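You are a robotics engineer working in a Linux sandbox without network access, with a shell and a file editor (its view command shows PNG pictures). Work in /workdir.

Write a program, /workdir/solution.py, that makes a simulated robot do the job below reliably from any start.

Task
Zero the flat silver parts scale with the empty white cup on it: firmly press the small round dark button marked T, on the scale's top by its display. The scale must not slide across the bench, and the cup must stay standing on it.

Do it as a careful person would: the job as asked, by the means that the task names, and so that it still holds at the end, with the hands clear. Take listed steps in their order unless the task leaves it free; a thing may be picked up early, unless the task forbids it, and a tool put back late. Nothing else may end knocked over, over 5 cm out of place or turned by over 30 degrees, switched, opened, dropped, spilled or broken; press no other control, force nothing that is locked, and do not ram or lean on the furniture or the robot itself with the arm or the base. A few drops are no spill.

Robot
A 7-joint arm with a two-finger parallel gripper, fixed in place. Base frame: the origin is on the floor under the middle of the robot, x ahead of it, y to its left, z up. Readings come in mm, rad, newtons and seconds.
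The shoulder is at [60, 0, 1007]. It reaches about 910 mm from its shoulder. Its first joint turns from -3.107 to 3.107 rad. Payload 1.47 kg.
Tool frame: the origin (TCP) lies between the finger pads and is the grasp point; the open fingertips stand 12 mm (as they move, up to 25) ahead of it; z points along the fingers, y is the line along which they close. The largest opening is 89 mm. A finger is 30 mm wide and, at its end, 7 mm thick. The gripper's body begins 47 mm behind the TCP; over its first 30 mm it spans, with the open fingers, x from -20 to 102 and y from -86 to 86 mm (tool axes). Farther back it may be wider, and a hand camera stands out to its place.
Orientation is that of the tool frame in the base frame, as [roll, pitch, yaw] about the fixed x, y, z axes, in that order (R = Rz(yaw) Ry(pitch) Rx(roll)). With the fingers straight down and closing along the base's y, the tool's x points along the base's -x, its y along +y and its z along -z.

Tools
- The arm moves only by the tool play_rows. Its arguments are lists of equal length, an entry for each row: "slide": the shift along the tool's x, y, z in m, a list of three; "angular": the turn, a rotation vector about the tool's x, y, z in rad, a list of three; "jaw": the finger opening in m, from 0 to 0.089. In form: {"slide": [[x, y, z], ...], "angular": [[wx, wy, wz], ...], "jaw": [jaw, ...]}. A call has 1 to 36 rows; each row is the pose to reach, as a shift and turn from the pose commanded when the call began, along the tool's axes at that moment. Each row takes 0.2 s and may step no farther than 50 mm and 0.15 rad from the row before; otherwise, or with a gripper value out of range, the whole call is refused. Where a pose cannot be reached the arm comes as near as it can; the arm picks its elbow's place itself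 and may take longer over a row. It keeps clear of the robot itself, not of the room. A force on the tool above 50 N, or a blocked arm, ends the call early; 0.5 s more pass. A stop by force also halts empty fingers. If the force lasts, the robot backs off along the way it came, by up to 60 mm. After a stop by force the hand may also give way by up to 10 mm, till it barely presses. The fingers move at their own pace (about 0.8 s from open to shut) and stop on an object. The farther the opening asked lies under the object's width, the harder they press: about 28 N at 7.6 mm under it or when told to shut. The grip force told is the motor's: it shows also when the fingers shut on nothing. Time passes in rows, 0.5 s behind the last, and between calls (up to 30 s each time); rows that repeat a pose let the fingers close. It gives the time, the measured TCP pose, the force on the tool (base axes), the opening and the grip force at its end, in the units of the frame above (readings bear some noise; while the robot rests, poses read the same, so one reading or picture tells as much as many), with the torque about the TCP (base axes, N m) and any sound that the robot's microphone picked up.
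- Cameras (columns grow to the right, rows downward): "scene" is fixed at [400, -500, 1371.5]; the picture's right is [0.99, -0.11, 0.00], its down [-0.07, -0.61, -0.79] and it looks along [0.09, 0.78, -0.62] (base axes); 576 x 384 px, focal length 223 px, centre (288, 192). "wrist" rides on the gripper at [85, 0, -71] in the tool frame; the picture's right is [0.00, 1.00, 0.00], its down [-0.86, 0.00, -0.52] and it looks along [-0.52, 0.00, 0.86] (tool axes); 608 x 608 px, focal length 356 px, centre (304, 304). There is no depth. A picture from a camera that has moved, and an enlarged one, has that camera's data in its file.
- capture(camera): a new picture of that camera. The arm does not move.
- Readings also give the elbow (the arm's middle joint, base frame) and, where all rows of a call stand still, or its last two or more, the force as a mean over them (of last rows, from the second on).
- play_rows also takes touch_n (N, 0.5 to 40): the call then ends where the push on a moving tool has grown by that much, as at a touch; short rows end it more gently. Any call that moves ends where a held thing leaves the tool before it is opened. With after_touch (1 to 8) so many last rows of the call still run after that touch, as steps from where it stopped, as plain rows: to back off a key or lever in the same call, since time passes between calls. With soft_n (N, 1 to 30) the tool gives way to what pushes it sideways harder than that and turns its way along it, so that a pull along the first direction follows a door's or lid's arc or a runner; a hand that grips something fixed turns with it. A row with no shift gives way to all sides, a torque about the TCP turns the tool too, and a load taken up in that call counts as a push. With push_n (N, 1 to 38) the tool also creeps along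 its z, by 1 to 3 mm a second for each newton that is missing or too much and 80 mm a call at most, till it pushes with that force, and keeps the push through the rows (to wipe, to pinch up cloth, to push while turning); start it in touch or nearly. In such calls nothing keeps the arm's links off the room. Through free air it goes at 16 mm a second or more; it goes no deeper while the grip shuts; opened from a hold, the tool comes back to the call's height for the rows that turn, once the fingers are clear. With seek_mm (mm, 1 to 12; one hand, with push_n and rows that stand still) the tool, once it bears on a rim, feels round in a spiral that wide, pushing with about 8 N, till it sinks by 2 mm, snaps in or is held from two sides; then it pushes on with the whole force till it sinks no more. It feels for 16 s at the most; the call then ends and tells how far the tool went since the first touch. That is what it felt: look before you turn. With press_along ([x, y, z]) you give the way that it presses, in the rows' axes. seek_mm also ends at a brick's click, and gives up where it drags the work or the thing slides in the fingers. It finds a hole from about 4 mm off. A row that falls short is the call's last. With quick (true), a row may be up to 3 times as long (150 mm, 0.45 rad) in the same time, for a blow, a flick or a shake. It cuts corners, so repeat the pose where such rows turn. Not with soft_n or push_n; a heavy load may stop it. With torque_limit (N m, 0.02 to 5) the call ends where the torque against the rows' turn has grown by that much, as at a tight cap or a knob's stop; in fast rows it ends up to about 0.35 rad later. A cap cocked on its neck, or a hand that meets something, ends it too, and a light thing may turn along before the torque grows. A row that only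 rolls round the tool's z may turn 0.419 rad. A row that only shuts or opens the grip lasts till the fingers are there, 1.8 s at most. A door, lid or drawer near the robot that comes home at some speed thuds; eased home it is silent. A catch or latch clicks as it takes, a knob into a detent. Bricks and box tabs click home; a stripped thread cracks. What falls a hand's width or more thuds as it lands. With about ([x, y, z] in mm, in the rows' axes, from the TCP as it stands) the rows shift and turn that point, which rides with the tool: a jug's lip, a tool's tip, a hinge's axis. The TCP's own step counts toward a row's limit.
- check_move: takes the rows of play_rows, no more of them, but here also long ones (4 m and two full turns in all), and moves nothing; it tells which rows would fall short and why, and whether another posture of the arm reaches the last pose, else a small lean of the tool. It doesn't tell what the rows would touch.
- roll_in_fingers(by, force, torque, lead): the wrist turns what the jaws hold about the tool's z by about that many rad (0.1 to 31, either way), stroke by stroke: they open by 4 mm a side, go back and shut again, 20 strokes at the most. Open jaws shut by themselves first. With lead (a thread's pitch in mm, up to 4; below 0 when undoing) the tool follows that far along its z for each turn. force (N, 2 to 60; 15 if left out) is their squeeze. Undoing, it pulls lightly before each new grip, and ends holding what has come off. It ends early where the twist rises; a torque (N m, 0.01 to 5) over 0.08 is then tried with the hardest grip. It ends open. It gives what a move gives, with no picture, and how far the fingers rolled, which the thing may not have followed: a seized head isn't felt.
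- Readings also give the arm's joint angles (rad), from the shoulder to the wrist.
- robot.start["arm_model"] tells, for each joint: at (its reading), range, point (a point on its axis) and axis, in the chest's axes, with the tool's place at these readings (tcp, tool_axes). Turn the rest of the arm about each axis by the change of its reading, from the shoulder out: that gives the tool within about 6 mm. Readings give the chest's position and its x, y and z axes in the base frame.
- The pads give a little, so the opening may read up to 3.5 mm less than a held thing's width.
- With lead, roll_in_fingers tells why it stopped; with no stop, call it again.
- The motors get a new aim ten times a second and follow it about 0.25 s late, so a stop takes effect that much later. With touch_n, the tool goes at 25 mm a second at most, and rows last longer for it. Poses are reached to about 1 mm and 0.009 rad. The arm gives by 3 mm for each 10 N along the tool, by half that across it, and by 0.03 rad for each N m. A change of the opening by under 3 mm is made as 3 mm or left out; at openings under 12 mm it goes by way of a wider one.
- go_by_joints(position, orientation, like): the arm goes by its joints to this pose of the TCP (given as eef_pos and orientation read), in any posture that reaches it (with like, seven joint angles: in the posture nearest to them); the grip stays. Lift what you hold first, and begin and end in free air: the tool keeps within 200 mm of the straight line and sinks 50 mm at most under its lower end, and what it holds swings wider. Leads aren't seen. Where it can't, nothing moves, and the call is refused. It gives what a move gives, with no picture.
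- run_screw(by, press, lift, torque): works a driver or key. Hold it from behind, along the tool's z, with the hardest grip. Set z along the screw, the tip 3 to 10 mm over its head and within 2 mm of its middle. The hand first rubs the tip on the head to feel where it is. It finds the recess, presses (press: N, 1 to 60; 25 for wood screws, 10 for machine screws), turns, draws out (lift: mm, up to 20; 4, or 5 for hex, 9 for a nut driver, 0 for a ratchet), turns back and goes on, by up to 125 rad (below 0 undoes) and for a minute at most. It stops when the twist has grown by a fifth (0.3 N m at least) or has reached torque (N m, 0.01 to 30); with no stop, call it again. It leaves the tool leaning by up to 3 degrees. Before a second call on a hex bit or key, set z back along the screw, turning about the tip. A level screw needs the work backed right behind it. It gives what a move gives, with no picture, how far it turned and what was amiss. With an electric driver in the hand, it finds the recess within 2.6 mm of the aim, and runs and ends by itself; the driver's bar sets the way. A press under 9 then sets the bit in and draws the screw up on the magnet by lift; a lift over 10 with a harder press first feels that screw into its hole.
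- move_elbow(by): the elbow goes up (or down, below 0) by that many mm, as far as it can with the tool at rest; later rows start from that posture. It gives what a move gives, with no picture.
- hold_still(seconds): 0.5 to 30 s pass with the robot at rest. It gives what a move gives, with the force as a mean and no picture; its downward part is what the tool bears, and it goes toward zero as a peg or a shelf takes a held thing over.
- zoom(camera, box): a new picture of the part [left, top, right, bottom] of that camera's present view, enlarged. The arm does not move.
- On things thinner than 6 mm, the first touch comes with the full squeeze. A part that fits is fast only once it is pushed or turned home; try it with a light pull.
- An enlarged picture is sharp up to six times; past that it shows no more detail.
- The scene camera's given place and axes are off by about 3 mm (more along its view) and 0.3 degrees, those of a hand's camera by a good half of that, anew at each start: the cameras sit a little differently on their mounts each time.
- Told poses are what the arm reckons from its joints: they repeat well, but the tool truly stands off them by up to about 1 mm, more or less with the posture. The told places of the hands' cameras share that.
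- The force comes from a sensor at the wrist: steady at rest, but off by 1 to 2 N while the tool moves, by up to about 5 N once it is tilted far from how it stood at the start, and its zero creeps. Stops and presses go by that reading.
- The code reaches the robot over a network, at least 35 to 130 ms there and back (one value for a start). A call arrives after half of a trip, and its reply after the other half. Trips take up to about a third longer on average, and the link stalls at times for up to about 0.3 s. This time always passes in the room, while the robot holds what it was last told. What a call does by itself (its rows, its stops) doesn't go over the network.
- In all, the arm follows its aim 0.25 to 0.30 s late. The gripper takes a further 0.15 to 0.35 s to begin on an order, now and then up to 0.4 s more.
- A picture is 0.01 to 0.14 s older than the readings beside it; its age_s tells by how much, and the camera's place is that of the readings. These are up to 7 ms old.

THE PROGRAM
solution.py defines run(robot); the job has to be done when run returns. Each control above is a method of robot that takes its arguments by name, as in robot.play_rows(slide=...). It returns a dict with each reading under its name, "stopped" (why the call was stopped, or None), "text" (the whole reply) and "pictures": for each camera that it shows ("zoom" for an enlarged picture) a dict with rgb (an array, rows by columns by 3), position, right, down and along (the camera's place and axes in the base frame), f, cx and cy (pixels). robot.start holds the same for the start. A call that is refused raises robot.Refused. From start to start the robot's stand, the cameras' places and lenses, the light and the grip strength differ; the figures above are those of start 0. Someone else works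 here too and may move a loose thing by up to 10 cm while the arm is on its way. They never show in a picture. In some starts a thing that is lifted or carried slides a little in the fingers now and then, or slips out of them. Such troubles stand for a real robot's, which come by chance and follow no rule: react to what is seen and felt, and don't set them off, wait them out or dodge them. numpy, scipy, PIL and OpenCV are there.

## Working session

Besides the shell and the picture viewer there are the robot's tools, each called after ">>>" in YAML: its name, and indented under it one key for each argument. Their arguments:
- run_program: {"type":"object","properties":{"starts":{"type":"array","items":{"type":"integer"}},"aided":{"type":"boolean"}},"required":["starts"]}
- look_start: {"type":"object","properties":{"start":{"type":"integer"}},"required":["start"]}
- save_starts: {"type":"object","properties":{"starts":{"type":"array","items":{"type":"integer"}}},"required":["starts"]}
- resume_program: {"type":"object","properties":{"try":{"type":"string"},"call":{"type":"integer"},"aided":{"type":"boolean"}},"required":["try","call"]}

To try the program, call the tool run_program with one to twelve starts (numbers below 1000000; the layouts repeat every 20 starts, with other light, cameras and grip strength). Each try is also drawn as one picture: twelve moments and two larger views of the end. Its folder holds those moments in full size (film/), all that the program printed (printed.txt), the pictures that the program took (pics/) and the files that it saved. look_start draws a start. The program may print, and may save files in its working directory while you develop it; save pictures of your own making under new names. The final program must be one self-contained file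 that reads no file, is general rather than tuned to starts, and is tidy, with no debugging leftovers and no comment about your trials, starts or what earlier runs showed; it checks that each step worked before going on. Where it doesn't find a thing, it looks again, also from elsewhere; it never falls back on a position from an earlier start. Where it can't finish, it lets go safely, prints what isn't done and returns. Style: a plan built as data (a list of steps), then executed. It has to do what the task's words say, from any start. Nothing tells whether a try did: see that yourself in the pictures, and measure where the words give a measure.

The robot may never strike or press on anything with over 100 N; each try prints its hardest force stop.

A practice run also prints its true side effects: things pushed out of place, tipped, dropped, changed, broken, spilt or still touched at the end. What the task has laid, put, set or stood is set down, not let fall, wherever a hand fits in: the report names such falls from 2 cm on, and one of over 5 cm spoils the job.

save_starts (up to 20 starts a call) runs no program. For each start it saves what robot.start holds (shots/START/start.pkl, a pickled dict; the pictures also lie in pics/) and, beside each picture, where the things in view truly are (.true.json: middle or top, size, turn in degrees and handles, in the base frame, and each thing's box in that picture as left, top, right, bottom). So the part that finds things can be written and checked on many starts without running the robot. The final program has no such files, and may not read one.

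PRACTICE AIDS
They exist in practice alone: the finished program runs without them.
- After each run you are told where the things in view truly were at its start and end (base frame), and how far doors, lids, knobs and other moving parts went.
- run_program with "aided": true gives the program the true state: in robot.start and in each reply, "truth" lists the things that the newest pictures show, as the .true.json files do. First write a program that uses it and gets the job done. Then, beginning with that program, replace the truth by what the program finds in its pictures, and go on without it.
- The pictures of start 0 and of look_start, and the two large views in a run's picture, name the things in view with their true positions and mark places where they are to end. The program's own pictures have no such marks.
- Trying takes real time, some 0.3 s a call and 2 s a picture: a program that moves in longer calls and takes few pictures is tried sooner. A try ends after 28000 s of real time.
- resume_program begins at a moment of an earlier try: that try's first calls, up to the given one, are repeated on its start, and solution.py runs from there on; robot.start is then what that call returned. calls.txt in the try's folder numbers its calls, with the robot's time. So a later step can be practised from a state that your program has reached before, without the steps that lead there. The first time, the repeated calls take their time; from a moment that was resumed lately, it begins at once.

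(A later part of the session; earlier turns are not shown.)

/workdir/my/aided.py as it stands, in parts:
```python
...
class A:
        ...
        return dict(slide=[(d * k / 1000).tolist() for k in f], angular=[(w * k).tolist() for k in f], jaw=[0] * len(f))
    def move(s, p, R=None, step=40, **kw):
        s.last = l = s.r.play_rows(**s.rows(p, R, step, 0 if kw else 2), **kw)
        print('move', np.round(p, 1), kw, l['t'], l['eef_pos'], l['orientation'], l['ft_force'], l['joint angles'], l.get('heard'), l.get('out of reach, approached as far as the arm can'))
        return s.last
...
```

>>> run_program:
  starts: [13,14,15,16,17,18,19,29]

```text
start 13: the program ran to its end; ended at 32 s after 26 calls; force stops 0; side effects: none; picture: runs/006_start13/film.png
truly, at the start (base frame, mm): parts scale middle [50.0, 820.0, 809.0], turned 0.0 degrees
truly, at the end (base frame, mm): parts scale tare button middle [105.0, 734.0, 819.0], slid to -0.0 (shut 0.0, open 2.0); parts scale middle [50.0, 820.0, 809.0], turned 0.0 degrees; kit cup middle [50.0, 838.0, 855.0], turned 0.0 degrees
truly, parts that move: parts scale tare button slides from 0 (shut) to 2 (open) mm: -0 at the start, -0 to -0 on the way, -0 at the end; motor shaft turns from 0 (shut) to 360 (open) degrees: 0 at the start, 0 to 0 on the way, 0 at the end
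pressed with 9.2 N down and 0.9 N sideways
the display reads 0 g and the cup stands on the scale
done: the scale is zeroed

start 14: the program ran to its end; ended at 34 s after 27 calls; force stops 0; side effects: none; picture: runs/006_start14/film.png
truly, at the start (base frame, mm): parts scale tare button middle [155.0, 684.0, 819.0], slid to -0.0 (shut 0.0, open 2.0); parts scale middle [100.0, 770.0, 809.0], turned 0.0 degrees
truly, at the end (base frame, mm): parts scale tare button middle [155.0, 684.0, 819.0], slid to -0.0 (shut 0.0, open 2.0); parts scale middle [100.0, 770.0, 809.0], turned 0.0 degrees; kit cup middle [100.0, 788.0, 855.0], turned 0.0 degrees
truly, parts that move: parts scale tare button slides from 0 (shut) to 2 (open) mm: -0 at the start, -0 to 2 on the way, -0 at the end; motor shaft turns from 0 (shut) to 360 (open) degrees: 0 at the start, 0 to 0 on the way, 0 at the end
pressed with 9.9 N down and 2.1 N sideways
the display reads 0 g and the cup stands on the scale
done: the scale is zeroed

start 15: the program ran to its end; ended at 32 s after 27 calls; force stops 0; side effects: none; picture: runs/006_start15/film.png
truly, at the start (base frame, mm): parts scale tare button middle [155.0, 684.0, 819.0], slid to -0.0 (shut 0.0, open 2.0); parts scale middle [100.0, 770.0, 809.0], turned 0.0 degrees
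truly, at the end (base frame, mm): parts scale tare button middle [155.0, 684.0, 819.0], slid to -0.0 (shut 0.0, open 2.0); parts scale middle [100.0, 770.0, 809.0], turned 0.0 degrees; kit cup middle [100.0, 788.0, 855.0], turned 0.0 degrees
truly, parts that move: parts scale tare button slides from 0 (shut) to 2 (open) mm: -0 at the start, -0 to 2 on the way, -0 at the end; motor shaft turns from 0 (shut) to 360 (open) degrees: 0 at the start, 0 to 0 on the way, 0 at the end; motor shaft turns from 0 (shut) to 360 (open) degrees: 0 at the start, 0 to 0 on the way, 0 at the end; motor shaft turns from 0 (shut) to 360 (open) degrees: 0 at the start, 0 to 0 on the way, 0 at the end
pressed with 11.2 N down and 2.4 N sideways
the display reads 0 g and the cup stands on the scale
done: the scale is zeroed

start 16: the program ran to its end; ended at 34 s after 26 calls; force stops 0; side effects: none; picture: runs/006_start16/film.png
truly, at the start (base frame, mm): parts scale tare button middle [155.0, 684.0, 819.0], slid to -0.0 (shut 0.0, open 2.0); parts scale middle [100.0, 770.0, 809.0], turned 0.0 degrees; kit cup middle [100.0, 788.0, 855.0], turned 0.0 degrees
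truly, at the end (base frame, mm): parts scale tare button middle [155.0, 684.0, 819.0], slid to -0.0 (shut 0.0, open 2.0); parts scale middle [100.0, 770.0, 809.0], turned 0.0 degrees; kit cup middle [100.0, 788.0, 855.0], turned 0.0 degrees
truly, parts that move: parts scale tare button slides from 0 (shut) to 2 (open) mm: -0 at the start, -0 to 2 on the way, -0 at the end; motor shaft turns from 0 (shut) to 360 (open) degrees: 0 at the start, 0 to 0 on the way, 0 at the end
pressed with 10.9 N down and 2.3 N sideways
the display reads 0 g and the cup stands on the scale
done: the scale is zeroed

start 17: the program ran to its end; ended at 33 s after 26 calls; force stops 0; side effects: none; picture: runs/006_start17/film.png
truly, at the start (base frame, mm): parts scale tare button middle [155.0, 684.0, 819.0], slid to -0.0 (shut 0.0, open 2.0); parts scale middle [100.0, 770.0, 809.0], turned 0.0 degrees
truly, at the end (base frame, mm): parts scale tare button middle [155.0, 684.0, 819.0], slid to -0.0 (shut 0.0, open 2.0); parts scale middle [100.0, 770.0, 809.0], turned 0.0 degrees; kit cup middle [100.0, 788.0, 855.0], turned 0.0 degrees
truly, parts that move: parts scale tare button slides from 0 (shut) to 2 (open) mm: -0 at the start, -0 to 2 on the way, -0 at the end; motor shaft turns from 0 (shut) to 360 (open) degrees: 0 at the start, 0 to 0 on the way, 0 at the end
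pressed with 10.5 N down and 1.6 N sideways
the display reads 0 g and the cup stands on the scale
done: the scale is zeroed

start 18: the program ran to its end; ended at 33 s after 26 calls; force stops 0; side effects: none; picture: runs/006_start18/film.png
truly, at the start (base frame, mm): parts scale middle [100.0, 770.0, 809.0], turned 0.0 degrees
truly, at the end (base frame, mm): parts scale tare button middle [155.0, 684.0, 819.0], slid to -0.0 (shut 0.0, open 2.0); parts scale middle [100.0, 770.0, 809.0], turned 0.0 degrees; kit cup middle [100.0, 788.0, 855.0], turned 0.0 degrees
truly, parts that move: parts scale tare button slides from 0 (shut) to 2 (open) mm: -0 at the start, -0 to -0 on the way, -0 at the end; motor shaft turns from 0 (shut) to 360 (open) degrees: 0 at the start, 0 to 0 on the way, 0 at the end
pressed with 9.2 N down and 1.1 N sideways
the display reads 0 g and the cup stands on the scale
done: the scale is zeroed

start 19: the program ran to its end; ended at 32 s after 26 calls; force stops 0; side effects: none; picture: runs/006_start19/film.png
truly, at the start (base frame, mm): parts scale tare button middle [155.0, 684.0, 819.0], slid to -0.0 (shut 0.0, open 2.0); parts scale middle [100.0, 770.0, 809.0], turned 0.0 degrees; kit cup middle [100.0, 788.0, 855.0], turned 0.0 degrees
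truly, at the end (base frame, mm): parts scale tare button middle [155.0, 684.0, 819.0], slid to -0.0 (shut 0.0, open 2.0); parts scale middle [100.0, 770.0, 809.0], turned 0.0 degrees; kit cup middle [100.0, 788.0, 855.0], turned 0.0 degrees
truly, parts that move: parts scale tare button slides from 0 (shut) to 2 (open) mm: -0 at the start, -0 to 2 on the way, -0 at the end; motor shaft turns from 0 (shut) to 360 (open) degrees: 0 at the start, 0 to 0 on the way, 0 at the end
pressed with 9.0 N down and 1.0 N sideways
the display reads 0 g and the cup stands on the scale
done: the scale is zeroed

start 29: the program ran to its end; ended at 32 s after 25 calls; force stops 0; side effects: none; picture: runs/006_start29/film.png
truly, at the start (base frame, mm): parts scale tare button middle [105.0, 634.0, 819.0], slid to -0.0 (shut 0.0, open 2.0); parts scale middle [50.0, 720.0, 809.0], turned 0.0 degrees; kit cup middle [50.0, 738.0, 855.0], turned 0.0 degrees
truly, at the end (base frame, mm): parts scale tare button middle [105.0, 634.0, 819.0], slid to -0.0 (shut 0.0, open 2.0); parts scale middle [50.0, 720.0, 809.0], turned 0.0 degrees; kit cup middle [50.0, 738.0, 855.0], turned 0.0 degrees
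truly, parts that move: parts scale tare button slides from 0 (shut) to 2 (open) mm: -0 at the start, -0 to 2 on the way, -0 at the end; motor shaft turns from 0 (shut) to 360 (open) degrees: 0 at the start, 0 to 0 on the way, 0 at the end
pressed with 9.4 N down and 2.2 N sideways
the display reads 0 g and the cup stands on the scale
done: the scale is zeroed
```

```bash
cd /workdir; cat runs/006_start13/calls.txt | tr '\n' ';'; echo; ls runs/006_start13/film runs/006_start18/film runs/006_start14/film | tr '\n' ' '; python3 - <<'EOF'
import glob
from PIL import Image,ImageDraw
W=Image.new('RGB',(300*4,200*3))
for r,i in enumerate((13,18,14)):
    fs=sorted(glob.glob(f'runs/006_start{i}/pics/*wrist.png')); print(len(fs))
    for c,f in enumerate(fs[-4:]):
        im=Image.open(f).crop((54,200,414,440)).resize((300,200)); ImageDraw.Draw(im).text((2,2),f[9:],fill=(255,0,0)); W.paste(im,(300*c,200*r))
W.save('my/m.png')
EOF
```

```text
1 0.1 s capture;2 0.1 s check_move;3 4.1 s play_rows;4 4.2 s capture;5 4.8 s check_move;6 6.8 s play_rows;7 6.8 s capture;8 7.3 s check_move;9 8.7 s play_rows;10 8.8 s capture;11 13.6 s play_rows;12 14.8 s play_rows;13 14.9 s capture;14 18.5 s play_rows;15 19.7 s play_rows;16 20.9 s play_rows;17 22.1 s play_rows;18 23.3 s play_rows;19 24.5 s play_rows;20 25.8 s play_rows;21 27.4 s play_rows;22 27.4 s check_move;23 29.0 s play_rows;24 29.1 s capture;25 29.6 s check_move;26 31.6 s play_rows;
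runs/006_start13/film: 00_0s.png 01_0s.png 02_0s.png 03_7s.png 04_14s.png 05_14s.png 06_20s.png 07_20s.png 08_26s.png 09_32s.png 10_32s.png 11_32s.png  runs/006_start14/film: 00_0s.png 01_0s.png 02_0s.png 03_7s.png 04_14s.png 05_14s.png 06_20s.png 07_20s.png 08_25s.png 09_31s.png 10_31s.png 11_34s.png  runs/006_start18/film: 00_0s.png 01_0s.png 02_0s.png 03_7s.png 04_14s.png 05_14s.png 06_20s.png 07_20s.png 08_25s.png 09_31s.png 10_31s.png 11_33s.png 6
6
6
```

View /workdir/my/m.png

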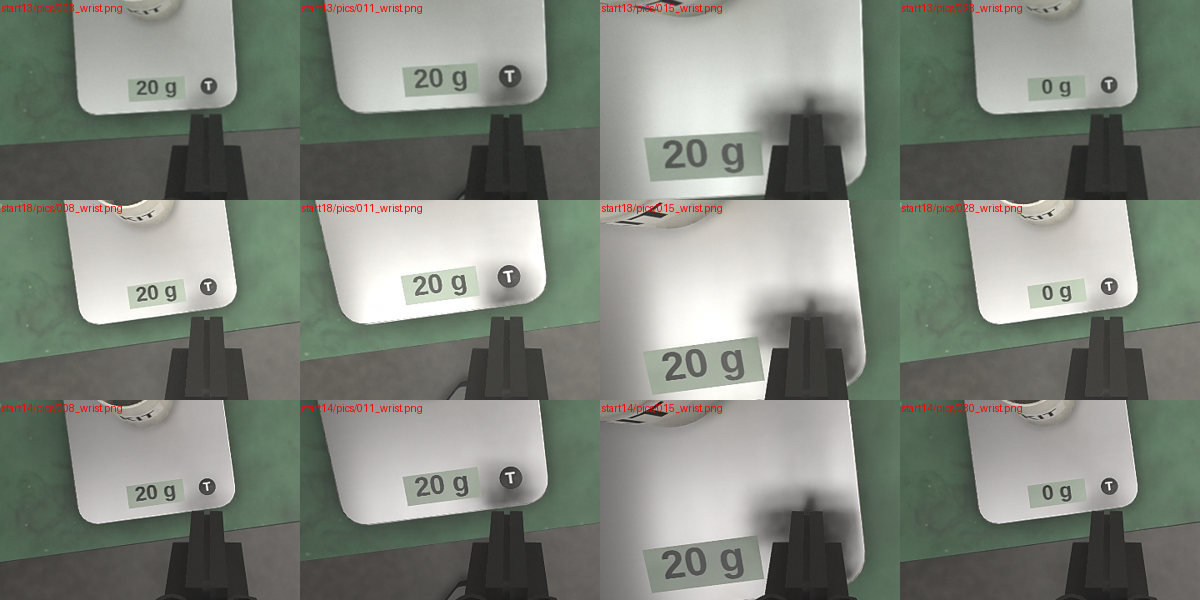

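```bash
cd /workdir; cp solution.py my/main.py; cat > solution.py <<'EOF'
import numpy as np
from scipy.spatial.transform import Rotation
def run(robot):
    s = robot.start
    print('edge', (np.array(s['eef_pos']) + Rotation.from_euler('xyz', s['orientation']).apply([-15, 0, 24.2])).round(1), s['ft_force'])
    for c in ('scene', 'wrist'):
        print(c, [(t['centre'], t['now']) for t in robot.capture(camera=c)['truth'] if 'button' in t['name']])
EOF
```

```text
(no output)
```

>>> resume_program:
  try: "006_start13"
  call: 20
  aided: true

```text
start 13: the program ran to its end; ended at 26 s after 2 calls; force stops 0; side effects: scale tare is still touched; picture: runs/007_start13/film.png
truly, at the start (base frame, mm): parts scale middle [50.0, 820.0, 809.0], turned 0.0 degrees
truly, at the end (base frame, mm): parts scale middle [50.0, 820.0, 809.0], turned 0.0 degrees; kit cup middle [50.0, 838.0, 855.0], turned 0.0 degrees; large ball bearing middle [20.0, 990.0, 807.0], turned 0.0 degrees; rubber stamp middle [300.0, 980.0, 837.0], turned 0.0 degrees; small test motor middle [-85.0, 1007.0, 839.0], turned 0.0 degrees; nut cup middle [15.0, 1110.0, 837.0], turned 0.0 degrees; large test motor middle [-185.0, 1005.0, 844.0], turned 0.0 degrees; ink pad middle [320.0, 1110.0, 808.0], turned 0.0 degrees; test record card middle [460.0, 1005.0, 800.0], turned 0.0 degrees
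edge [104.3 734.7 818.3] [-0.1, -1.0, 9.5]
scene []
wrist []
```

```bash
cd /workdir; python3 - <<'EOF'
s=open('my/main.py').read()
def rep(a,b):
    global s
    assert s.count(a)==1,a
    s=s.replace(a,b)
old=s[s.index("# A view:"):s.index("SEARCH_RANGE =")]
rep(old,'''# A view: the wrist camera's distance from a target, the target's angle above the picture's
# middle, the outward leans of the hand in order of preference, and whether the fingertips
# must also reach the target in that lean.
View = namedtuple("View", "distance angle leans to_touch")
SEARCH_VIEW = View(420.0, 0.20, (0.8, 0.95), False)
WHOLE_VIEW = View(310.0, 0.00, (0.55, 0.7, 0.85), False)
CLOSE_VIEW = View(235.0, 0.03, (0.4, 0.55, 0.7, 0.85), True)
''')
old=s[s.index("    def can_reach("):s.index("    def move(")]
rep(old,'''    def can_reach(self, place, turn):
        """Whether the arm gets to this pose with some reach to spare."""
        spare = SPARE_REACH * (place - self.shoulder) / np.linalg.norm(place - self.shoulder)
        return "would fall short" not in self.robot.check_move(**self.rows_to(place + spare, turn))

''')
old=s[s.index("    def view_pose("):s.index("    def capture(")]
rep(old,'''    def take_view(self, target, view, swing=0.0):
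        """Bring the wrist camera to a view of the target, in the first lean that has reach."""
        sight = self.camera_along * np.cos(view.angle) + self.camera_up * np.sin(view.angle)
        for lean in view.leans:
            turn = leaning(self.heading_of(target) + swing, lean)
            place = target - turn.apply(self.camera_place + view.distance * sight)
            needed = [place, target - turn.apply(FINGERTIP_EDGE)] if view.to_touch else [place]
            if all(self.can_reach(goal, turn) for goal in needed):
                self.move(place, turn)
                return
        raise StepFailed("the place is out of the arm's reach")

''')
rep("REACH = 910.0\n","REACH, SPARE_REACH = 910.0, 20.0\n")
rep("AIM_OFFSETS = (0.0, 4.0, -4.0) ","AIM_OFFSETS = (0.0, -3.0, 3.0) ")
open('my/main.py','w').write(s)
EOF
cat > my/faults.py <<'EOF'

_run = run
def run(robot):
    global CLOSE_VIEW, plate_like_places, display_score
    x = round(robot.start['eef_pos'][0])
    mode = {41: 'lean.7', -155: 'noscene', 275: 'early', 381: 'noscene', 198: 'late', 217: 'miss', 247: 'far', 193: 'lean.85'}[x]
    print('MODE', mode)
    once = []
    def after(name, fn):
        i = [s.name for s in PLAN].index(name); act = PLAN[i].action
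        def both(job):
            act(job)
            if not once:
                once.append(1); fn(job)
        PLAN[i] = PLAN[i]._replace(action=both)
    def shift(d, panel=True, pose=True):
        def fn(job):
            if panel: job.panel = Panel(job.panel.button + d, job.panel.yaw)
            if pose: job.contact_pose = (job.contact_pose[0] + d, job.contact_pose[1])
        return fn
    if mode.startswith('lean'): CLOSE_VIEW = CLOSE_VIEW._replace(leans=(float(mode[4:]),))
    if mode == 'noscene': plate_like_places = lambda *a: []
    if mode == 'early': after('find the scale', shift(np.array([10, 100, 0.]), pose=False))
    if mode == 'far': after('check that the cup stands on it', shift(np.array([70, 70, 0.]), pose=False))
    if mode == 'late': after('aim at the T button', shift(np.array([30, 25, 0.])))
    if mode == 'miss': after('aim at the T button', shift(np.array([0, 22, 0.]), panel=False))
    i = [s.name for s in PLAN].index('come down over it')
    def approach(job):
        try: Job.approach(job)
        finally:
            p = job.arm.capture(); print('standoff display score', round(display_score(p, layers_of(p), job.panel), 2), 'lean', job.arm.reading['orientation'][1])
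    PLAN[i] = PLAN[i]._replace(action=approach)
    _run(robot)
EOF
cat my/main.py my/faults.py > solution.py
```

```text
(no output)
```

>>> run_program:
  starts: [0,1,2,3,4,5,6,7]

```text
start 0: the program ran to its end; ended at 33 s after 28 calls; force stops 0; side effects: none; picture: runs/008_start0/film.png
truly, at the start (base frame, mm): parts scale middle [100.0, 820.0, 809.0], turned 0.0 degrees
truly, at the end (base frame, mm): parts scale tare button middle [155.0, 734.0, 819.0], slid to -0.0 (shut 0.0, open 2.0); parts scale middle [100.0, 820.0, 809.0], turned 0.0 degrees; kit cup middle [100.0, 838.0, 855.0], turned 0.0 degrees
truly, parts that move: parts scale tare button slides from 0 (shut) to 2 (open) mm: -0 at the start, -0 to -0 on the way, -0 at the end; motor shaft turns from 0 (shut) to 360 (open) degrees: 0 at the start, 0 to 0 on the way, 0 at the end
MODE lean.7
standoff display score 0.98 lean -0.702
pressed with 9.6 N down and 2.4 N sideways
the display reads 0 g and the cup stands on the scale
done: the scale is zeroed

start 1: the program ran to its end; ended at 38 s after 38 calls; force stops 0; side effects: none; picture: runs/008_start1/film.png
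truly, at the start (base frame, mm): parts scale tare button middle [105.0, 634.0, 819.0], slid to -0.0 (shut 0.0, open 2.0); parts scale middle [50.0, 720.0, 809.0], turned 0.0 degrees
truly, at the end (base frame, mm): parts scale tare button middle [105.0, 634.0, 819.0], slid to -0.0 (shut 0.0, open 2.0); parts scale middle [50.0, 720.0, 809.0], turned 0.0 degrees; kit cup middle [50.0, 738.0, 855.0], turned 0.0 degrees
truly, parts that move: parts scale tare button slides from 0 (shut) to 2 (open) mm: -0 at the start, -0 to 2 on the way, -0 at the end; motor shaft turns from 0 (shut) to 360 (open) degrees: 0 at the start, 0 to 0 on the way, 0 at the end
MODE noscene
standoff display score 0.96 lean -0.405
pressed with 10.2 N down and 1.5 N sideways
the display reads 0 g and the cup stands on the scale
done: the scale is zeroed

start 2: the program ran to its end; ended at 40 s after 35 calls; force stops 0; side effects: none; picture: runs/008_start2/film.png
truly, at the start (base frame, mm): parts scale tare button middle [105.0, 734.0, 819.0], slid to -0.0 (shut 0.0, open 2.0); parts scale middle [50.0, 820.0, 809.0], turned 0.0 degrees
truly, at the end (base frame, mm): parts scale tare button middle [105.0, 734.0, 819.0], slid to -0.0 (shut 0.0, open 2.0); parts scale middle [50.0, 820.0, 809.0], turned 0.0 degrees; kit cup middle [50.0, 838.0, 855.0], turned 0.0 degrees
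truly, parts that move: parts scale tare button slides from 0 (shut) to 2 (open) mm: -0 at the start, -0 to 2 on the way, -0 at the end; motor shaft turns from 0 (shut) to 360 (open) degrees: 0 at the start, 0 to 0 on the way, 0 at the end
MODE early
could not check that the cup stands on it: the T button is no longer in sight
standoff display score 0.94 lean -0.405
pressed with 9.8 N down and 0.9 N sideways
the display reads 0 g and the cup stands on the scale
done: the scale is zeroed

start 3: the program ran to its end; ended at 39 s after 31 calls; force stops 0; side effects: none; picture: runs/008_start3/film.png
truly, at the start (base frame, mm): parts scale middle [100.0, 770.0, 809.0], turned 0.0 degrees
truly, at the end (base frame, mm): parts scale tare button middle [155.0, 684.0, 819.0], slid to -0.0 (shut 0.0, open 2.0); parts scale middle [100.0, 770.0, 809.0], turned 0.0 degrees; kit cup middle [100.0, 788.0, 855.0], turned 0.0 degrees
truly, parts that move: parts scale tare button slides from 0 (shut) to 2 (open) mm: -0 at the start, -0 to -0 on the way, -0 at the end; motor shaft turns from 0 (shut) to 360 (open) degrees: 0 at the start, 0 to 0 on the way, 0 at the end
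MODE noscene
standoff display score 0.93 lean -0.396
pressed with 10.8 N down and 3.0 N sideways
the display reads 0 g and the cup stands on the scale
done: the scale is zeroed

start 4: the program ran to its end; ended at 48 s after 43 calls; force stops 0; side effects: none; picture: runs/008_start4/film.png
truly, at the start (base frame, mm): parts scale tare button middle [155.0, 734.0, 819.0], slid to -0.0 (shut 0.0, open 2.0); parts scale middle [100.0, 820.0, 809.0], turned 0.0 degrees
truly, at the end (base frame, mm): parts scale tare button middle [155.0, 734.0, 819.0], slid to -0.0 (shut 0.0, open 2.0); parts scale middle [100.0, 820.0, 809.0], turned 0.0 degrees; kit cup middle [100.0, 838.0, 855.0], turned 0.0 degrees
truly, parts that move: parts scale tare button slides from 0 (shut) to 2 (open) mm: -0 at the start, -0 to 2 on the way, -0 at the end; motor shaft turns from 0 (shut) to 360 (open) degrees: 0 at the start, 0 to 0 on the way, 0 at the end
MODE late
standoff display score -0.24 lean -0.401
could not come down over it: the scale is no longer under the hand
standoff display score 0.94 lean -0.398
pressed with 9.0 N down and 2.4 N sideways
the display reads 0 g and the cup stands on the scale
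done: the scale is zeroed

start 5: the program ran to its end; ended at 61 s after 55 calls; force stops 0; side effects: none; picture: runs/008_start5/film.png
truly, at the start (base frame, mm): parts scale tare button middle [105.0, 634.0, 819.0], slid to -0.0 (shut 0.0, open 2.0); parts scale middle [50.0, 720.0, 809.0], turned 0.0 degrees; kit cup middle [50.0, 738.0, 855.0], turned 0.0 degrees
truly, at the end (base frame, mm): parts scale tare button middle [105.0, 634.0, 819.0], slid to -0.0 (shut 0.0, open 2.0); parts scale middle [50.0, 720.0, 809.0], turned 0.0 degrees; kit cup middle [50.0, 738.0, 855.0], turned 0.0 degrees
truly, parts that move: parts scale tare button slides from 0 (shut) to 2 (open) mm: -0 at the start, -0 to 2 on the way, -0 at the end; motor shaft turns from 0 (shut) to 360 (open) degrees: 0 at the start, 0 to 0 on the way, 0 at the end
MODE miss
standoff display score 0.84 lean -0.405
pressed with 10.0 N down and 2.4 N sideways
could not check display, cup and scale: the display does not read 0 g
standoff display score 0.96 lean -0.398
pressed with 9.4 N down and 1.7 N sideways
the display reads 0 g and the cup stands on the scale
done: the scale is zeroed

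start 6: the program ran to its end; ended at 35 s after 34 calls; force stops 0; side effects: none; picture: runs/008_start6/film.png
truly, at the start (base frame, mm): parts scale tare button middle [105.0, 734.0, 819.0], slid to -0.0 (shut 0.0, open 2.0); parts scale middle [50.0, 820.0, 809.0], turned 0.0 degrees
truly, at the end (base frame, mm): parts scale tare button middle [105.0, 734.0, 819.0], slid to -0.0 (shut 0.0, open 2.0); parts scale middle [50.0, 820.0, 809.0], turned 0.0 degrees; kit cup middle [50.0, 838.0, 855.0], turned 0.0 degrees
truly, parts that move: parts scale tare button slides from 0 (shut) to 2 (open) mm: -0 at the start, -0 to 2 on the way, -0 at the end; motor shaft turns from 0 (shut) to 360 (open) degrees: 0 at the start, 0 to 0 on the way, 0 at the end
MODE far
standoff display score 0.95 lean -0.401
pressed with 10.0 N down and 1.9 N sideways
the display reads 0 g and the cup stands on the scale
done: the scale is zeroed

start 7: the program ran to its end; ended at 33 s after 28 calls; force stops 0; side effects: none; picture: runs/008_start7/film.png
truly, at the start (base frame, mm): parts scale tare button middle [155.0, 684.0, 819.0], slid to -0.0 (shut 0.0, open 2.0); parts scale middle [100.0, 770.0, 809.0], turned 0.0 degrees
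truly, at the end (base frame, mm): parts scale tare button middle [155.0, 684.0, 819.0], slid to -0.0 (shut 0.0, open 2.0); parts scale middle [100.0, 770.0, 809.0], turned 0.0 degrees; kit cup middle [100.0, 788.0, 855.0], turned 0.0 degrees
truly, parts that move: parts scale tare button slides from 0 (shut) to 2 (open) mm: -0 at the start, -0 to 2 on the way, -0 at the end; motor shaft turns from 0 (shut) to 360 (open) degrees: 0 at the start, 0 to 0 on the way, 0 at the end
MODE lean.85
standoff display score 0.95 lean -0.85
pressed with 9.4 N down and 1.8 N sideways
the display reads 0 g and the cup stands on the scale
done: the scale is zeroed
```

```bash
cd /workdir; python3 - <<'EOF'
s=open('my/main.py').read()
def rep(a,b):
    global s
    assert s.count(a)==1,a
    s=s.replace(a,b)
rep('''meant to have."""

''','''meant to have."""


class OutOfReach(StepFailed):
    """The arm cannot take a pose."""

''')
rep('''            if self.reading["stopped"]:
                break
''','''            if self.reading["stopped"]:
                raise StepFailed(f"the hand was held up ({self.reading['stopped']})")
''')
rep('''raise StepFailed(f"the hand fell short of its goal ({self.reading['stopped'] or 'reach'})")''','raise OutOfReach("the hand fell short of its goal")')
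rep('''raise StepFailed("the place is out of the arm's reach")''','''raise OutOfReach("the place is out of the arm's reach")''')
rep('''            except StepFailed:
                continue''','''            except OutOfReach:
                continue''')
rep("self.panel) < 0.4:","self.panel) < LEAST_SCORES.display:")
rep("np.all(scores > (0.65, 0.55, 0.6))","np.all(scores > LEAST_SCORES)")
rep("rims = peaks(score, 9, 0.55)","rims = peaks(score, 9, LEAST_RIM_SCORE)")
rep('''GRAIN = 6.0              # grey levels of contrast that may be mere noise
''','''
# What counts as seen.
GRAIN = 6.0              # grey levels of contrast that may be mere noise
LEAST_SCORES = namedtuple("Scores", "disc mark display")(0.65, 0.55, 0.6)
LEAST_RIM_SCORE = 0.55
''')
rep('''            near_edge = radius_of(place - arm.shoulder) - PLATE_HALF[1]
            yield arm.around_shoulder(arm.heading_of(place), np.clip(near_edge, *SEARCH_RANGE), level)
''','''            near_edge = np.clip(radius_of(place - arm.shoulder) - PLATE_HALF[1], *SEARCH_RANGE)
            yield arm.around_shoulder(arm.heading_of(place), near_edge, level)
''')
open('my/main.py','w').write(s)
EOF
awk 'length>100' my/main.py; python3 -m pyflakes my/main.py 2>&1 | head; sed -n '1,62p;/^# -* the steps/,$p' my/main.py; cp my/main.py solution.py; echo "
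find_panel = lambda picture: None" >> solution.py
```

```text
python3.13: No module named pyflakes
"""Zero the parts scale: find its T button, press it with the shut fingers, read the display.

Lengths are in mm, angles in rad, forces in N, places in the base frame unless noted.
"""
from collections import namedtuple

import cv2
import numpy as np
from scipy.optimize import minimize
from scipy.spatial.transform import Rotation

# The scale, in its panel's frame: origin on top of the button, x to the reader's right.
BUTTON_RADIUS = 9.0
BUTTON_HEIGHT = 3.0
DISPLAY_MIDDLE = np.array([-55.0, 0.0, -BUTTON_HEIGHT])
DISPLAY_HALF = np.array([30.0, 12.0])
PLATE_MIDDLE = np.array([-55.0, 86.0, -BUTTON_HEIGHT])
PLATE_HALF = np.array([85.0, 110.0])
CUP_HEIGHT = 75.0
CUP_RIM_RADII = (30.5, 33.0)

# The robot. With the hand leaning outward, one edge of the shut fingertips is its lowest part.
UP = np.array([0.0, 0.0, 1.0])
REACH, SPARE_REACH = 910.0, 20.0
FINGERTIP_EDGE = np.array([-15.0, 0.0, 24.2])    # tool frame
ROW_MM, ROW_RAD, MAX_ROWS = 40.0, 0.12, 34
WORK_DROP = 190.0    # rough depth of a bench under the shoulder, only to aim the search

# A view: the wrist camera's distance from a target, the target's angle above the picture's
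# middle, the outward leans of the hand in order of preference, and whether the fingertips
# must also reach the target in that lean.
View = namedtuple("View", "distance angle leans to_touch")
SEARCH_VIEW = View(420.0, 0.20, (0.8, 0.95), False)
WHOLE_VIEW = View(310.0, 0.00, (0.55, 0.7, 0.85), False)
CLOSE_VIEW = View(235.0, 0.03, (0.4, 0.55, 0.7, 0.85), True)
SEARCH_RANGE = (0.65 * REACH, 0.85 * REACH)
SEARCH_FAN = (0.0, 0.45, 0.9, 0.2, -0.45, -0.9)

# What counts as seen.
GRAIN = 6.0              # grey levels of contrast that may be mere noise
LEAST_SCORES = namedtuple("Scores", "disc mark display")(0.65, 0.55, 0.6)
LEAST_RIM_SCORE = 0.55

# The press.
STANDOFF = 20.0          # height over the button at which the slow approach begins
HEIGHT_TOLERANCE = 12.0  # how far from the seen height the button may be felt
GUARD_FORCE, TOUCH_FORCE, FIRM_FORCE = 3.0, 1.5, 9.0
PRESS_STEP, MAX_PRESS_STEPS = 1.5, 24
SIDE_GIVE = 0.3          # mm that the hand yields for each newton of sideways force
AIM_OFFSETS = (0.0, -3.0, 3.0)    # outward from the button's middle, one for each press
STILL_TOLERANCE = 8.0    # two sightings this close show a thing that has stayed put
MAX_SETBACKS = 8

Panel = namedtuple("Panel", "button yaw")
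Layers = namedtuple("Layers", "grey green")


class StepFailed(Exception):
    """A step did not have the effect that it is meant to have."""


class OutOfReach(StepFailed):
# ---------------------------------------------------------------- the steps

class Job:
    """The steps of the job, and what they have found out."""

    def __init__(self, robot):
        self.arm = Arm(robot)
        self.panel = None
        self.contact_pose = None
        self.free_force = None
        self.presses = 0
        self.pressed_at = None
        self.zeroed = False

    def search_targets(self):
        """Where to look: where the scale was just seen, at likely places, then to both sides."""
        arm = self.arm
        if self.panel is not None:
            yield self.panel.button
        level = arm.shoulder[2] - WORK_DROP
        likely = plate_like_places(arm.capture("scene"), arm.shoulder)
        for place in likely:
            near_edge = np.clip(radius_of(place - arm.shoulder) - PLATE_HALF[1], *SEARCH_RANGE)
            yield arm.around_shoulder(arm.heading_of(place), near_edge, level)
        middle = arm.heading_of(likely[0] if likely else arm.place)
        for aside in SEARCH_FAN:
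            yield arm.around_shoulder(middle + aside, np.mean(SEARCH_RANGE), level)

    def find_scale(self):
        for target in self.search_targets():
            try:
                self.arm.take_view(target, SEARCH_VIEW)
            except OutOfReach:
                continue
            self.panel = find_panel(self.arm.capture())
            if self.panel is not None:
                return
        raise StepFailed("no scale with a T button was seen")

    def look(self, view, swing=0.0):
        """Picture the panel from a view of it, following it until it is seen to stay put."""
        for _ in range(3):
            self.arm.take_view(self.panel.button, view, swing)
            picture = self.arm.capture()
            panel = find_panel(picture)
            if panel is None:
                raise StepFailed("the T button is no longer in sight")
            shift = radius_of(panel.button - self.panel.button)
            self.panel = panel
            if shift < STILL_TOLERANCE:
                return picture
        raise StepFailed("the scale does not stay put")

    def check_cup(self):
        """Make sure that the cup stands on the scale; return the picture that shows it."""
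        for swing in (0.0, 0.3, -0.3):
            picture = self.look(WHOLE_VIEW, swing)
            if find_cup(picture, self.panel) is not None:
                return picture
        raise StepFailed("no cup is seen standing on the scale")

    def aim(self):
        """Take a close look, and work out the pose that sets the fingertip edge on the button."""
        self.look(CLOSE_VIEW)
        heading = self.arm.heading_of(self.panel.button)
        offset = AIM_OFFSETS[self.presses] * np.array([np.cos(heading), np.sin(heading), 0.0])
        turn = self.arm.turn
        self.contact_pose = self.panel.button + offset - turn.apply(FINGERTIP_EDGE), turn

    def approach(self):
        """Come down to just over the button. The fingers hide it there, but not the display."""
        arm = self.arm
        place, turn = self.contact_pose
        if arm.feel_toward(place + STANDOFF * UP, turn, row_mm=5, force=GUARD_FORCE):
            raise StepFailed("something is in the way over the button")
        arm.move(place + STANDOFF * UP, turn)
        self.free_force = arm.force
        picture = arm.capture()
        if display_score(picture, layers_of(picture), self.panel) < LEAST_SCORES.display:
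            raise StepFailed("the scale is no longer under the hand")

    def touch_button(self):
        place, turn = self.contact_pose
        if not self.arm.feel_toward(place - HEIGHT_TOLERANCE * UP, turn, 1.5, TOUCH_FORCE):
            raise StepFailed("the button was not felt where it was seen")
        if self.arm.place[2] > place[2] + HEIGHT_TOLERANCE:
            raise StepFailed("the hand touched something above the button")

    def press_button(self):
        """Build up a firm, upright push, yielding sideways so as not to shove the scale."""
        arm = self.arm
        self.presses += 1
        self.pressed_at = self.panel.button
        floor = self.panel.button[2] - HEIGHT_TOLERANCE - BUTTON_HEIGHT
        push = np.zeros(3)
        for _ in range(MAX_PRESS_STEPS):
            arm.nudge(np.r_[SIDE_GIVE * push[:2], -PRESS_STEP])
            push = arm.force - self.free_force
            if push[2] >= FIRM_FORCE:
                print(f"pressed with {push[2]:.1f} N down and {radius_of(push):.1f} N sideways")
                return
            if arm.reading["stopped"] or arm.fingertip[2] < floor:
                break
        raise StepFailed("the push did not build up")

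    def lift_clear(self):
        """Raise the fingertips straight up until they are higher than the cup."""
        arm = self.arm
        if self.panel is None:
            return
        rise = self.panel.button[2] + CUP_HEIGHT + 10 - arm.fingertip[2]
        if rise > 0:
            arm.nudge(rise * UP)
            if arm.fingertip[2] < self.panel.button[2] + CUP_HEIGHT / 2:
                raise StepFailed("the hand did not come up from the scale")

    def check_result(self):
        picture = self.check_cup()
        if not reads_zero(picture, self.panel):
            picture = self.look(CLOSE_VIEW)
            if not reads_zero(picture, self.panel):
                raise StepFailed("the display does not read 0 g")
        self.zeroed = True
        shift = radius_of(self.panel.button - self.pressed_at)
        print("the display reads 0 g and the cup stands on the scale")
        if shift > STILL_TOLERANCE:
            print(f"not as asked: the scale lies {shift:.0f} mm from where it was pressed")

    def withdraw(self):
        self.arm.take_view(self.panel.button, SEARCH_VIEW)


# Each step has a name, an action, and the step to go back to if it fails (None: give up).
Step = namedtuple("Step", "name action fallback")
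PLAN = [
    Step("find the scale", Job.find_scale, None),
    Step("check that the cup stands on it", Job.check_cup, "find the scale"),
    Step("aim at the T button", Job.aim, "find the scale"),
    Step("come down over it", Job.approach, "find the scale"),
    Step("touch the button", Job.touch_button, "find the scale"),
    Step("press it firmly", Job.press_button, "find the scale"),
    Step("release it", Job.lift_clear, None),
    Step("check display, cup and scale", Job.check_result, "find the scale"),
    Step("withdraw the hand", Job.withdraw, None),
]


def attempt(robot, job, name, action):
    """Run one action and tell whether it worked."""
    try:
        action(job)
    except (StepFailed, robot.Refused) as trouble:
        print(f"could not {name}: {trouble}")
        return False
    return True


def run(robot):
    job = Job(robot)
    names = [step.name for step in PLAN]
    index = setbacks = 0
    while index < len(PLAN):
        step = PLAN[index]
        if attempt(robot, job, step.name, step.action):
            index += 1
            continue
        setbacks += 1
        clear = attempt(robot, job, "lift the hand clear", Job.lift_clear)
        spent = setbacks > MAX_SETBACKS or job.presses >= len(AIM_OFFSETS)
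        if step.fallback is None or spent or not clear:
            print("not done:", "; ".join(names[index:]))
            print("the scale reads 0 g" if job.zeroed else "the scale was not seen to read 0 g")
            return
        index = names.index(step.fallback)
    print("done: the scale is zeroed")
```

>>> run_program:
  starts: [10]

```text
start 10: the program ran to its end; ended at 17 s after 21 calls; force stops 0; side effects: none; picture: runs/009_start10/film.png
truly, at the start (base frame, mm): parts scale tare button middle [105.0, 734.0, 819.0], slid to -0.0 (shut 0.0, open 2.0); parts scale middle [50.0, 820.0, 809.0], turned 0.0 degrees
truly, at the end (base frame, mm): parts scale tare button middle [105.0, 734.0, 819.0], slid to -0.0 (shut 0.0, open 2.0); parts scale middle [50.0, 820.0, 809.0], turned 0.0 degrees
truly, parts that move: parts scale tare button slides from 0 (shut) to 2 (open) mm: -0 at the start, -0 to -0 on the way, -0 at the end
could not find the scale: no scale with a T button was seen
not done: find the scale; check that the cup stands on it; aim at the T button; come down over it; touch the button; press it firmly; release it; check display, cup and scale; withdraw the hand
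the scale was not seen to read 0 g
```

```bash
cd /workdir; python3 - <<'EOF'
s=open('my/main.py').read()
def rep(a,b):
    global s
    assert s.count(a)==1,a
    s=s.replace(a,b)
rep('''SEARCH_RANGE = (0.65''','''SWINGS = (0.0, 0.25, -0.25)    # turns of the hand about the upright, to look from elsewhere
SEARCH_RANGE = (0.65''')
rep('''        self.zeroed = False

''','''        self.zeroed = False
        self.setbacks = 0

    @property
    def swings(self):
        """The sides to look from; each setback brings another one to the front."""
        return np.roll(SWINGS, -self.setbacks)

''')
rep("for swing in (0.0, 0.3, -0.3):","for swing in self.swings:")
rep('''        self.look(CLOSE_VIEW)
        heading''','''        self.look(CLOSE_VIEW, self.swings[0])
        heading''')
rep("index = setbacks = 0","index = 0")
rep("        setbacks += 1\n","        job.setbacks += 1\n")
rep("spent = setbacks >","spent = job.setbacks >")
rep('''        if not self.arm.feel_toward(place - HEIGHT_TOLERANCE * UP, turn, 1.5, TOUCH_FORCE):''',
'''        lowest = place - HEIGHT_TOLERANCE * UP
        if not self.arm.feel_toward(lowest, turn, row_mm=1.5, force=TOUCH_FORCE):''')
open('my/main.py','w').write(s)
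EOF
cp my/main.py solution.py; cat >> solution.py <<'EOF'

_init = Job.__init__
def init(self, robot):
    _init(self, robot); self.setbacks = 1 if round(robot.start['eef_pos'][0]) in (418, 416) else 2; self.presses = self.setbacks
Job.__init__ = init
EOF
```

```text
(no output)
```

>>> run_program:
  starts: [8,9,10,12]

```text
start 8: the program ran to its end; ended at 32 s after 27 calls; force stops 0; side effects: none; picture: runs/010_start8/film.png
truly, at the start (base frame, mm): parts scale tare button middle [155.0, 734.0, 819.0], slid to -0.0 (shut 0.0, open 2.0); parts scale middle [100.0, 820.0, 809.0], turned 0.0 degrees
truly, at the end (base frame, mm): parts scale tare button middle [155.0, 734.0, 819.0], slid to -0.0 (shut 0.0, open 2.0); parts scale middle [100.0, 820.0, 809.0], turned 0.0 degrees; kit cup middle [100.0, 838.0, 855.0], turned 0.0 degrees
truly, parts that move: parts scale tare button slides from 0 (shut) to 2 (open) mm: -0 at the start, -0 to 2 on the way, -0 at the end; motor shaft turns from 0 (shut) to 360 (open) degrees: 0 at the start, 0 to 0 on the way, 0 at the end
pressed with 9.5 N down and 2.7 N sideways
the display reads 0 g and the cup stands on the scale
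done: the scale is zeroed

start 9: the program ran to its end; ended at 38 s after 30 calls; force stops 0; side effects: none; picture: runs/010_start9/film.png
truly, at the start (base frame, mm): parts scale tare button middle [105.0, 634.0, 819.0], slid to -0.0 (shut 0.0, open 2.0); parts scale middle [50.0, 720.0, 809.0], turned 0.0 degrees
truly, at the end (base frame, mm): parts scale tare button middle [105.0, 634.0, 819.0], slid to -0.0 (shut 0.0, open 2.0); parts scale middle [50.0, 720.0, 809.0], turned 0.0 degrees; kit cup middle [50.0, 738.0, 855.0], turned 0.0 degrees
truly, parts that move: parts scale tare button slides from 0 (shut) to 2 (open) mm: -0 at the start, -0 to 2 on the way, -0 at the end
pressed with 9.9 N down and 1.6 N sideways
the display reads 0 g and the cup stands on the scale
done: the scale is zeroed

start 10: the program ran to its end; ended at 35 s after 27 calls; force stops 0; side effects: none; picture: runs/010_start10/film.png
truly, at the start (base frame, mm): parts scale tare button middle [105.0, 734.0, 819.0], slid to -0.0 (shut 0.0, open 2.0); parts scale middle [50.0, 820.0, 809.0], turned 0.0 degrees
truly, at the end (base frame, mm): parts scale tare button middle [105.0, 734.0, 819.0], slid to -0.0 (shut 0.0, open 2.0); parts scale middle [50.0, 820.0, 809.0], turned 0.0 degrees; kit cup middle [50.0, 838.0, 855.0], turned 0.0 degrees
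truly, parts that move: parts scale tare button slides from 0 (shut) to 2 (open) mm: -0 at the start, -0 to 2 on the way, -0 at the end; motor shaft turns from 0 (shut) to 360 (open) degrees: 0 at the start, 0 to 0 on the way, 0 at the end
pressed with 9.9 N down and 1.6 N sideways
the display reads 0 g and the cup stands on the scale
done: the scale is zeroed

start 12: the program ran to its end; ended at 33 s after 26 calls; force stops 0; side effects: none; picture: runs/010_start12/film.png
truly, at the start (base frame, mm): parts scale tare button middle [105.0, 634.0, 819.0], slid to -0.0 (shut 0.0, open 2.0); parts scale middle [50.0, 720.0, 809.0], turned 0.0 degrees; kit cup middle [50.0, 738.0, 855.0], turned 0.0 degrees
truly, at the end (base frame, mm): parts scale tare button middle [105.0, 634.0, 819.0], slid to -0.0 (shut 0.0, open 2.0); parts scale middle [50.0, 720.0, 809.0], turned 0.0 degrees; kit cup middle [50.0, 738.0, 855.0], turned 0.0 degrees
truly, parts that move: parts scale tare button slides from 0 (shut) to 2 (open) mm: -0 at the start, -0 to 2 on the way, -0 at the end; motor shaft turns from 0 (shut) to 360 (open) degrees: 0 at the start, 0 to 0 on the way, 0 at the end
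pressed with 9.4 N down and 2.7 N sideways
the display reads 0 g and the cup stands on the scale
done: the scale is zeroed
```

```bash
cd /workdir; cp my/main.py solution.py; tail -4 solution.py; awk 'length>100' solution.py
```

```text
            print("the scale reads 0 g" if job.zeroed else "the scale was not seen to read 0 g")
            return
        index = names.index(step.fallback)
    print("done: the scale is zeroed")
```

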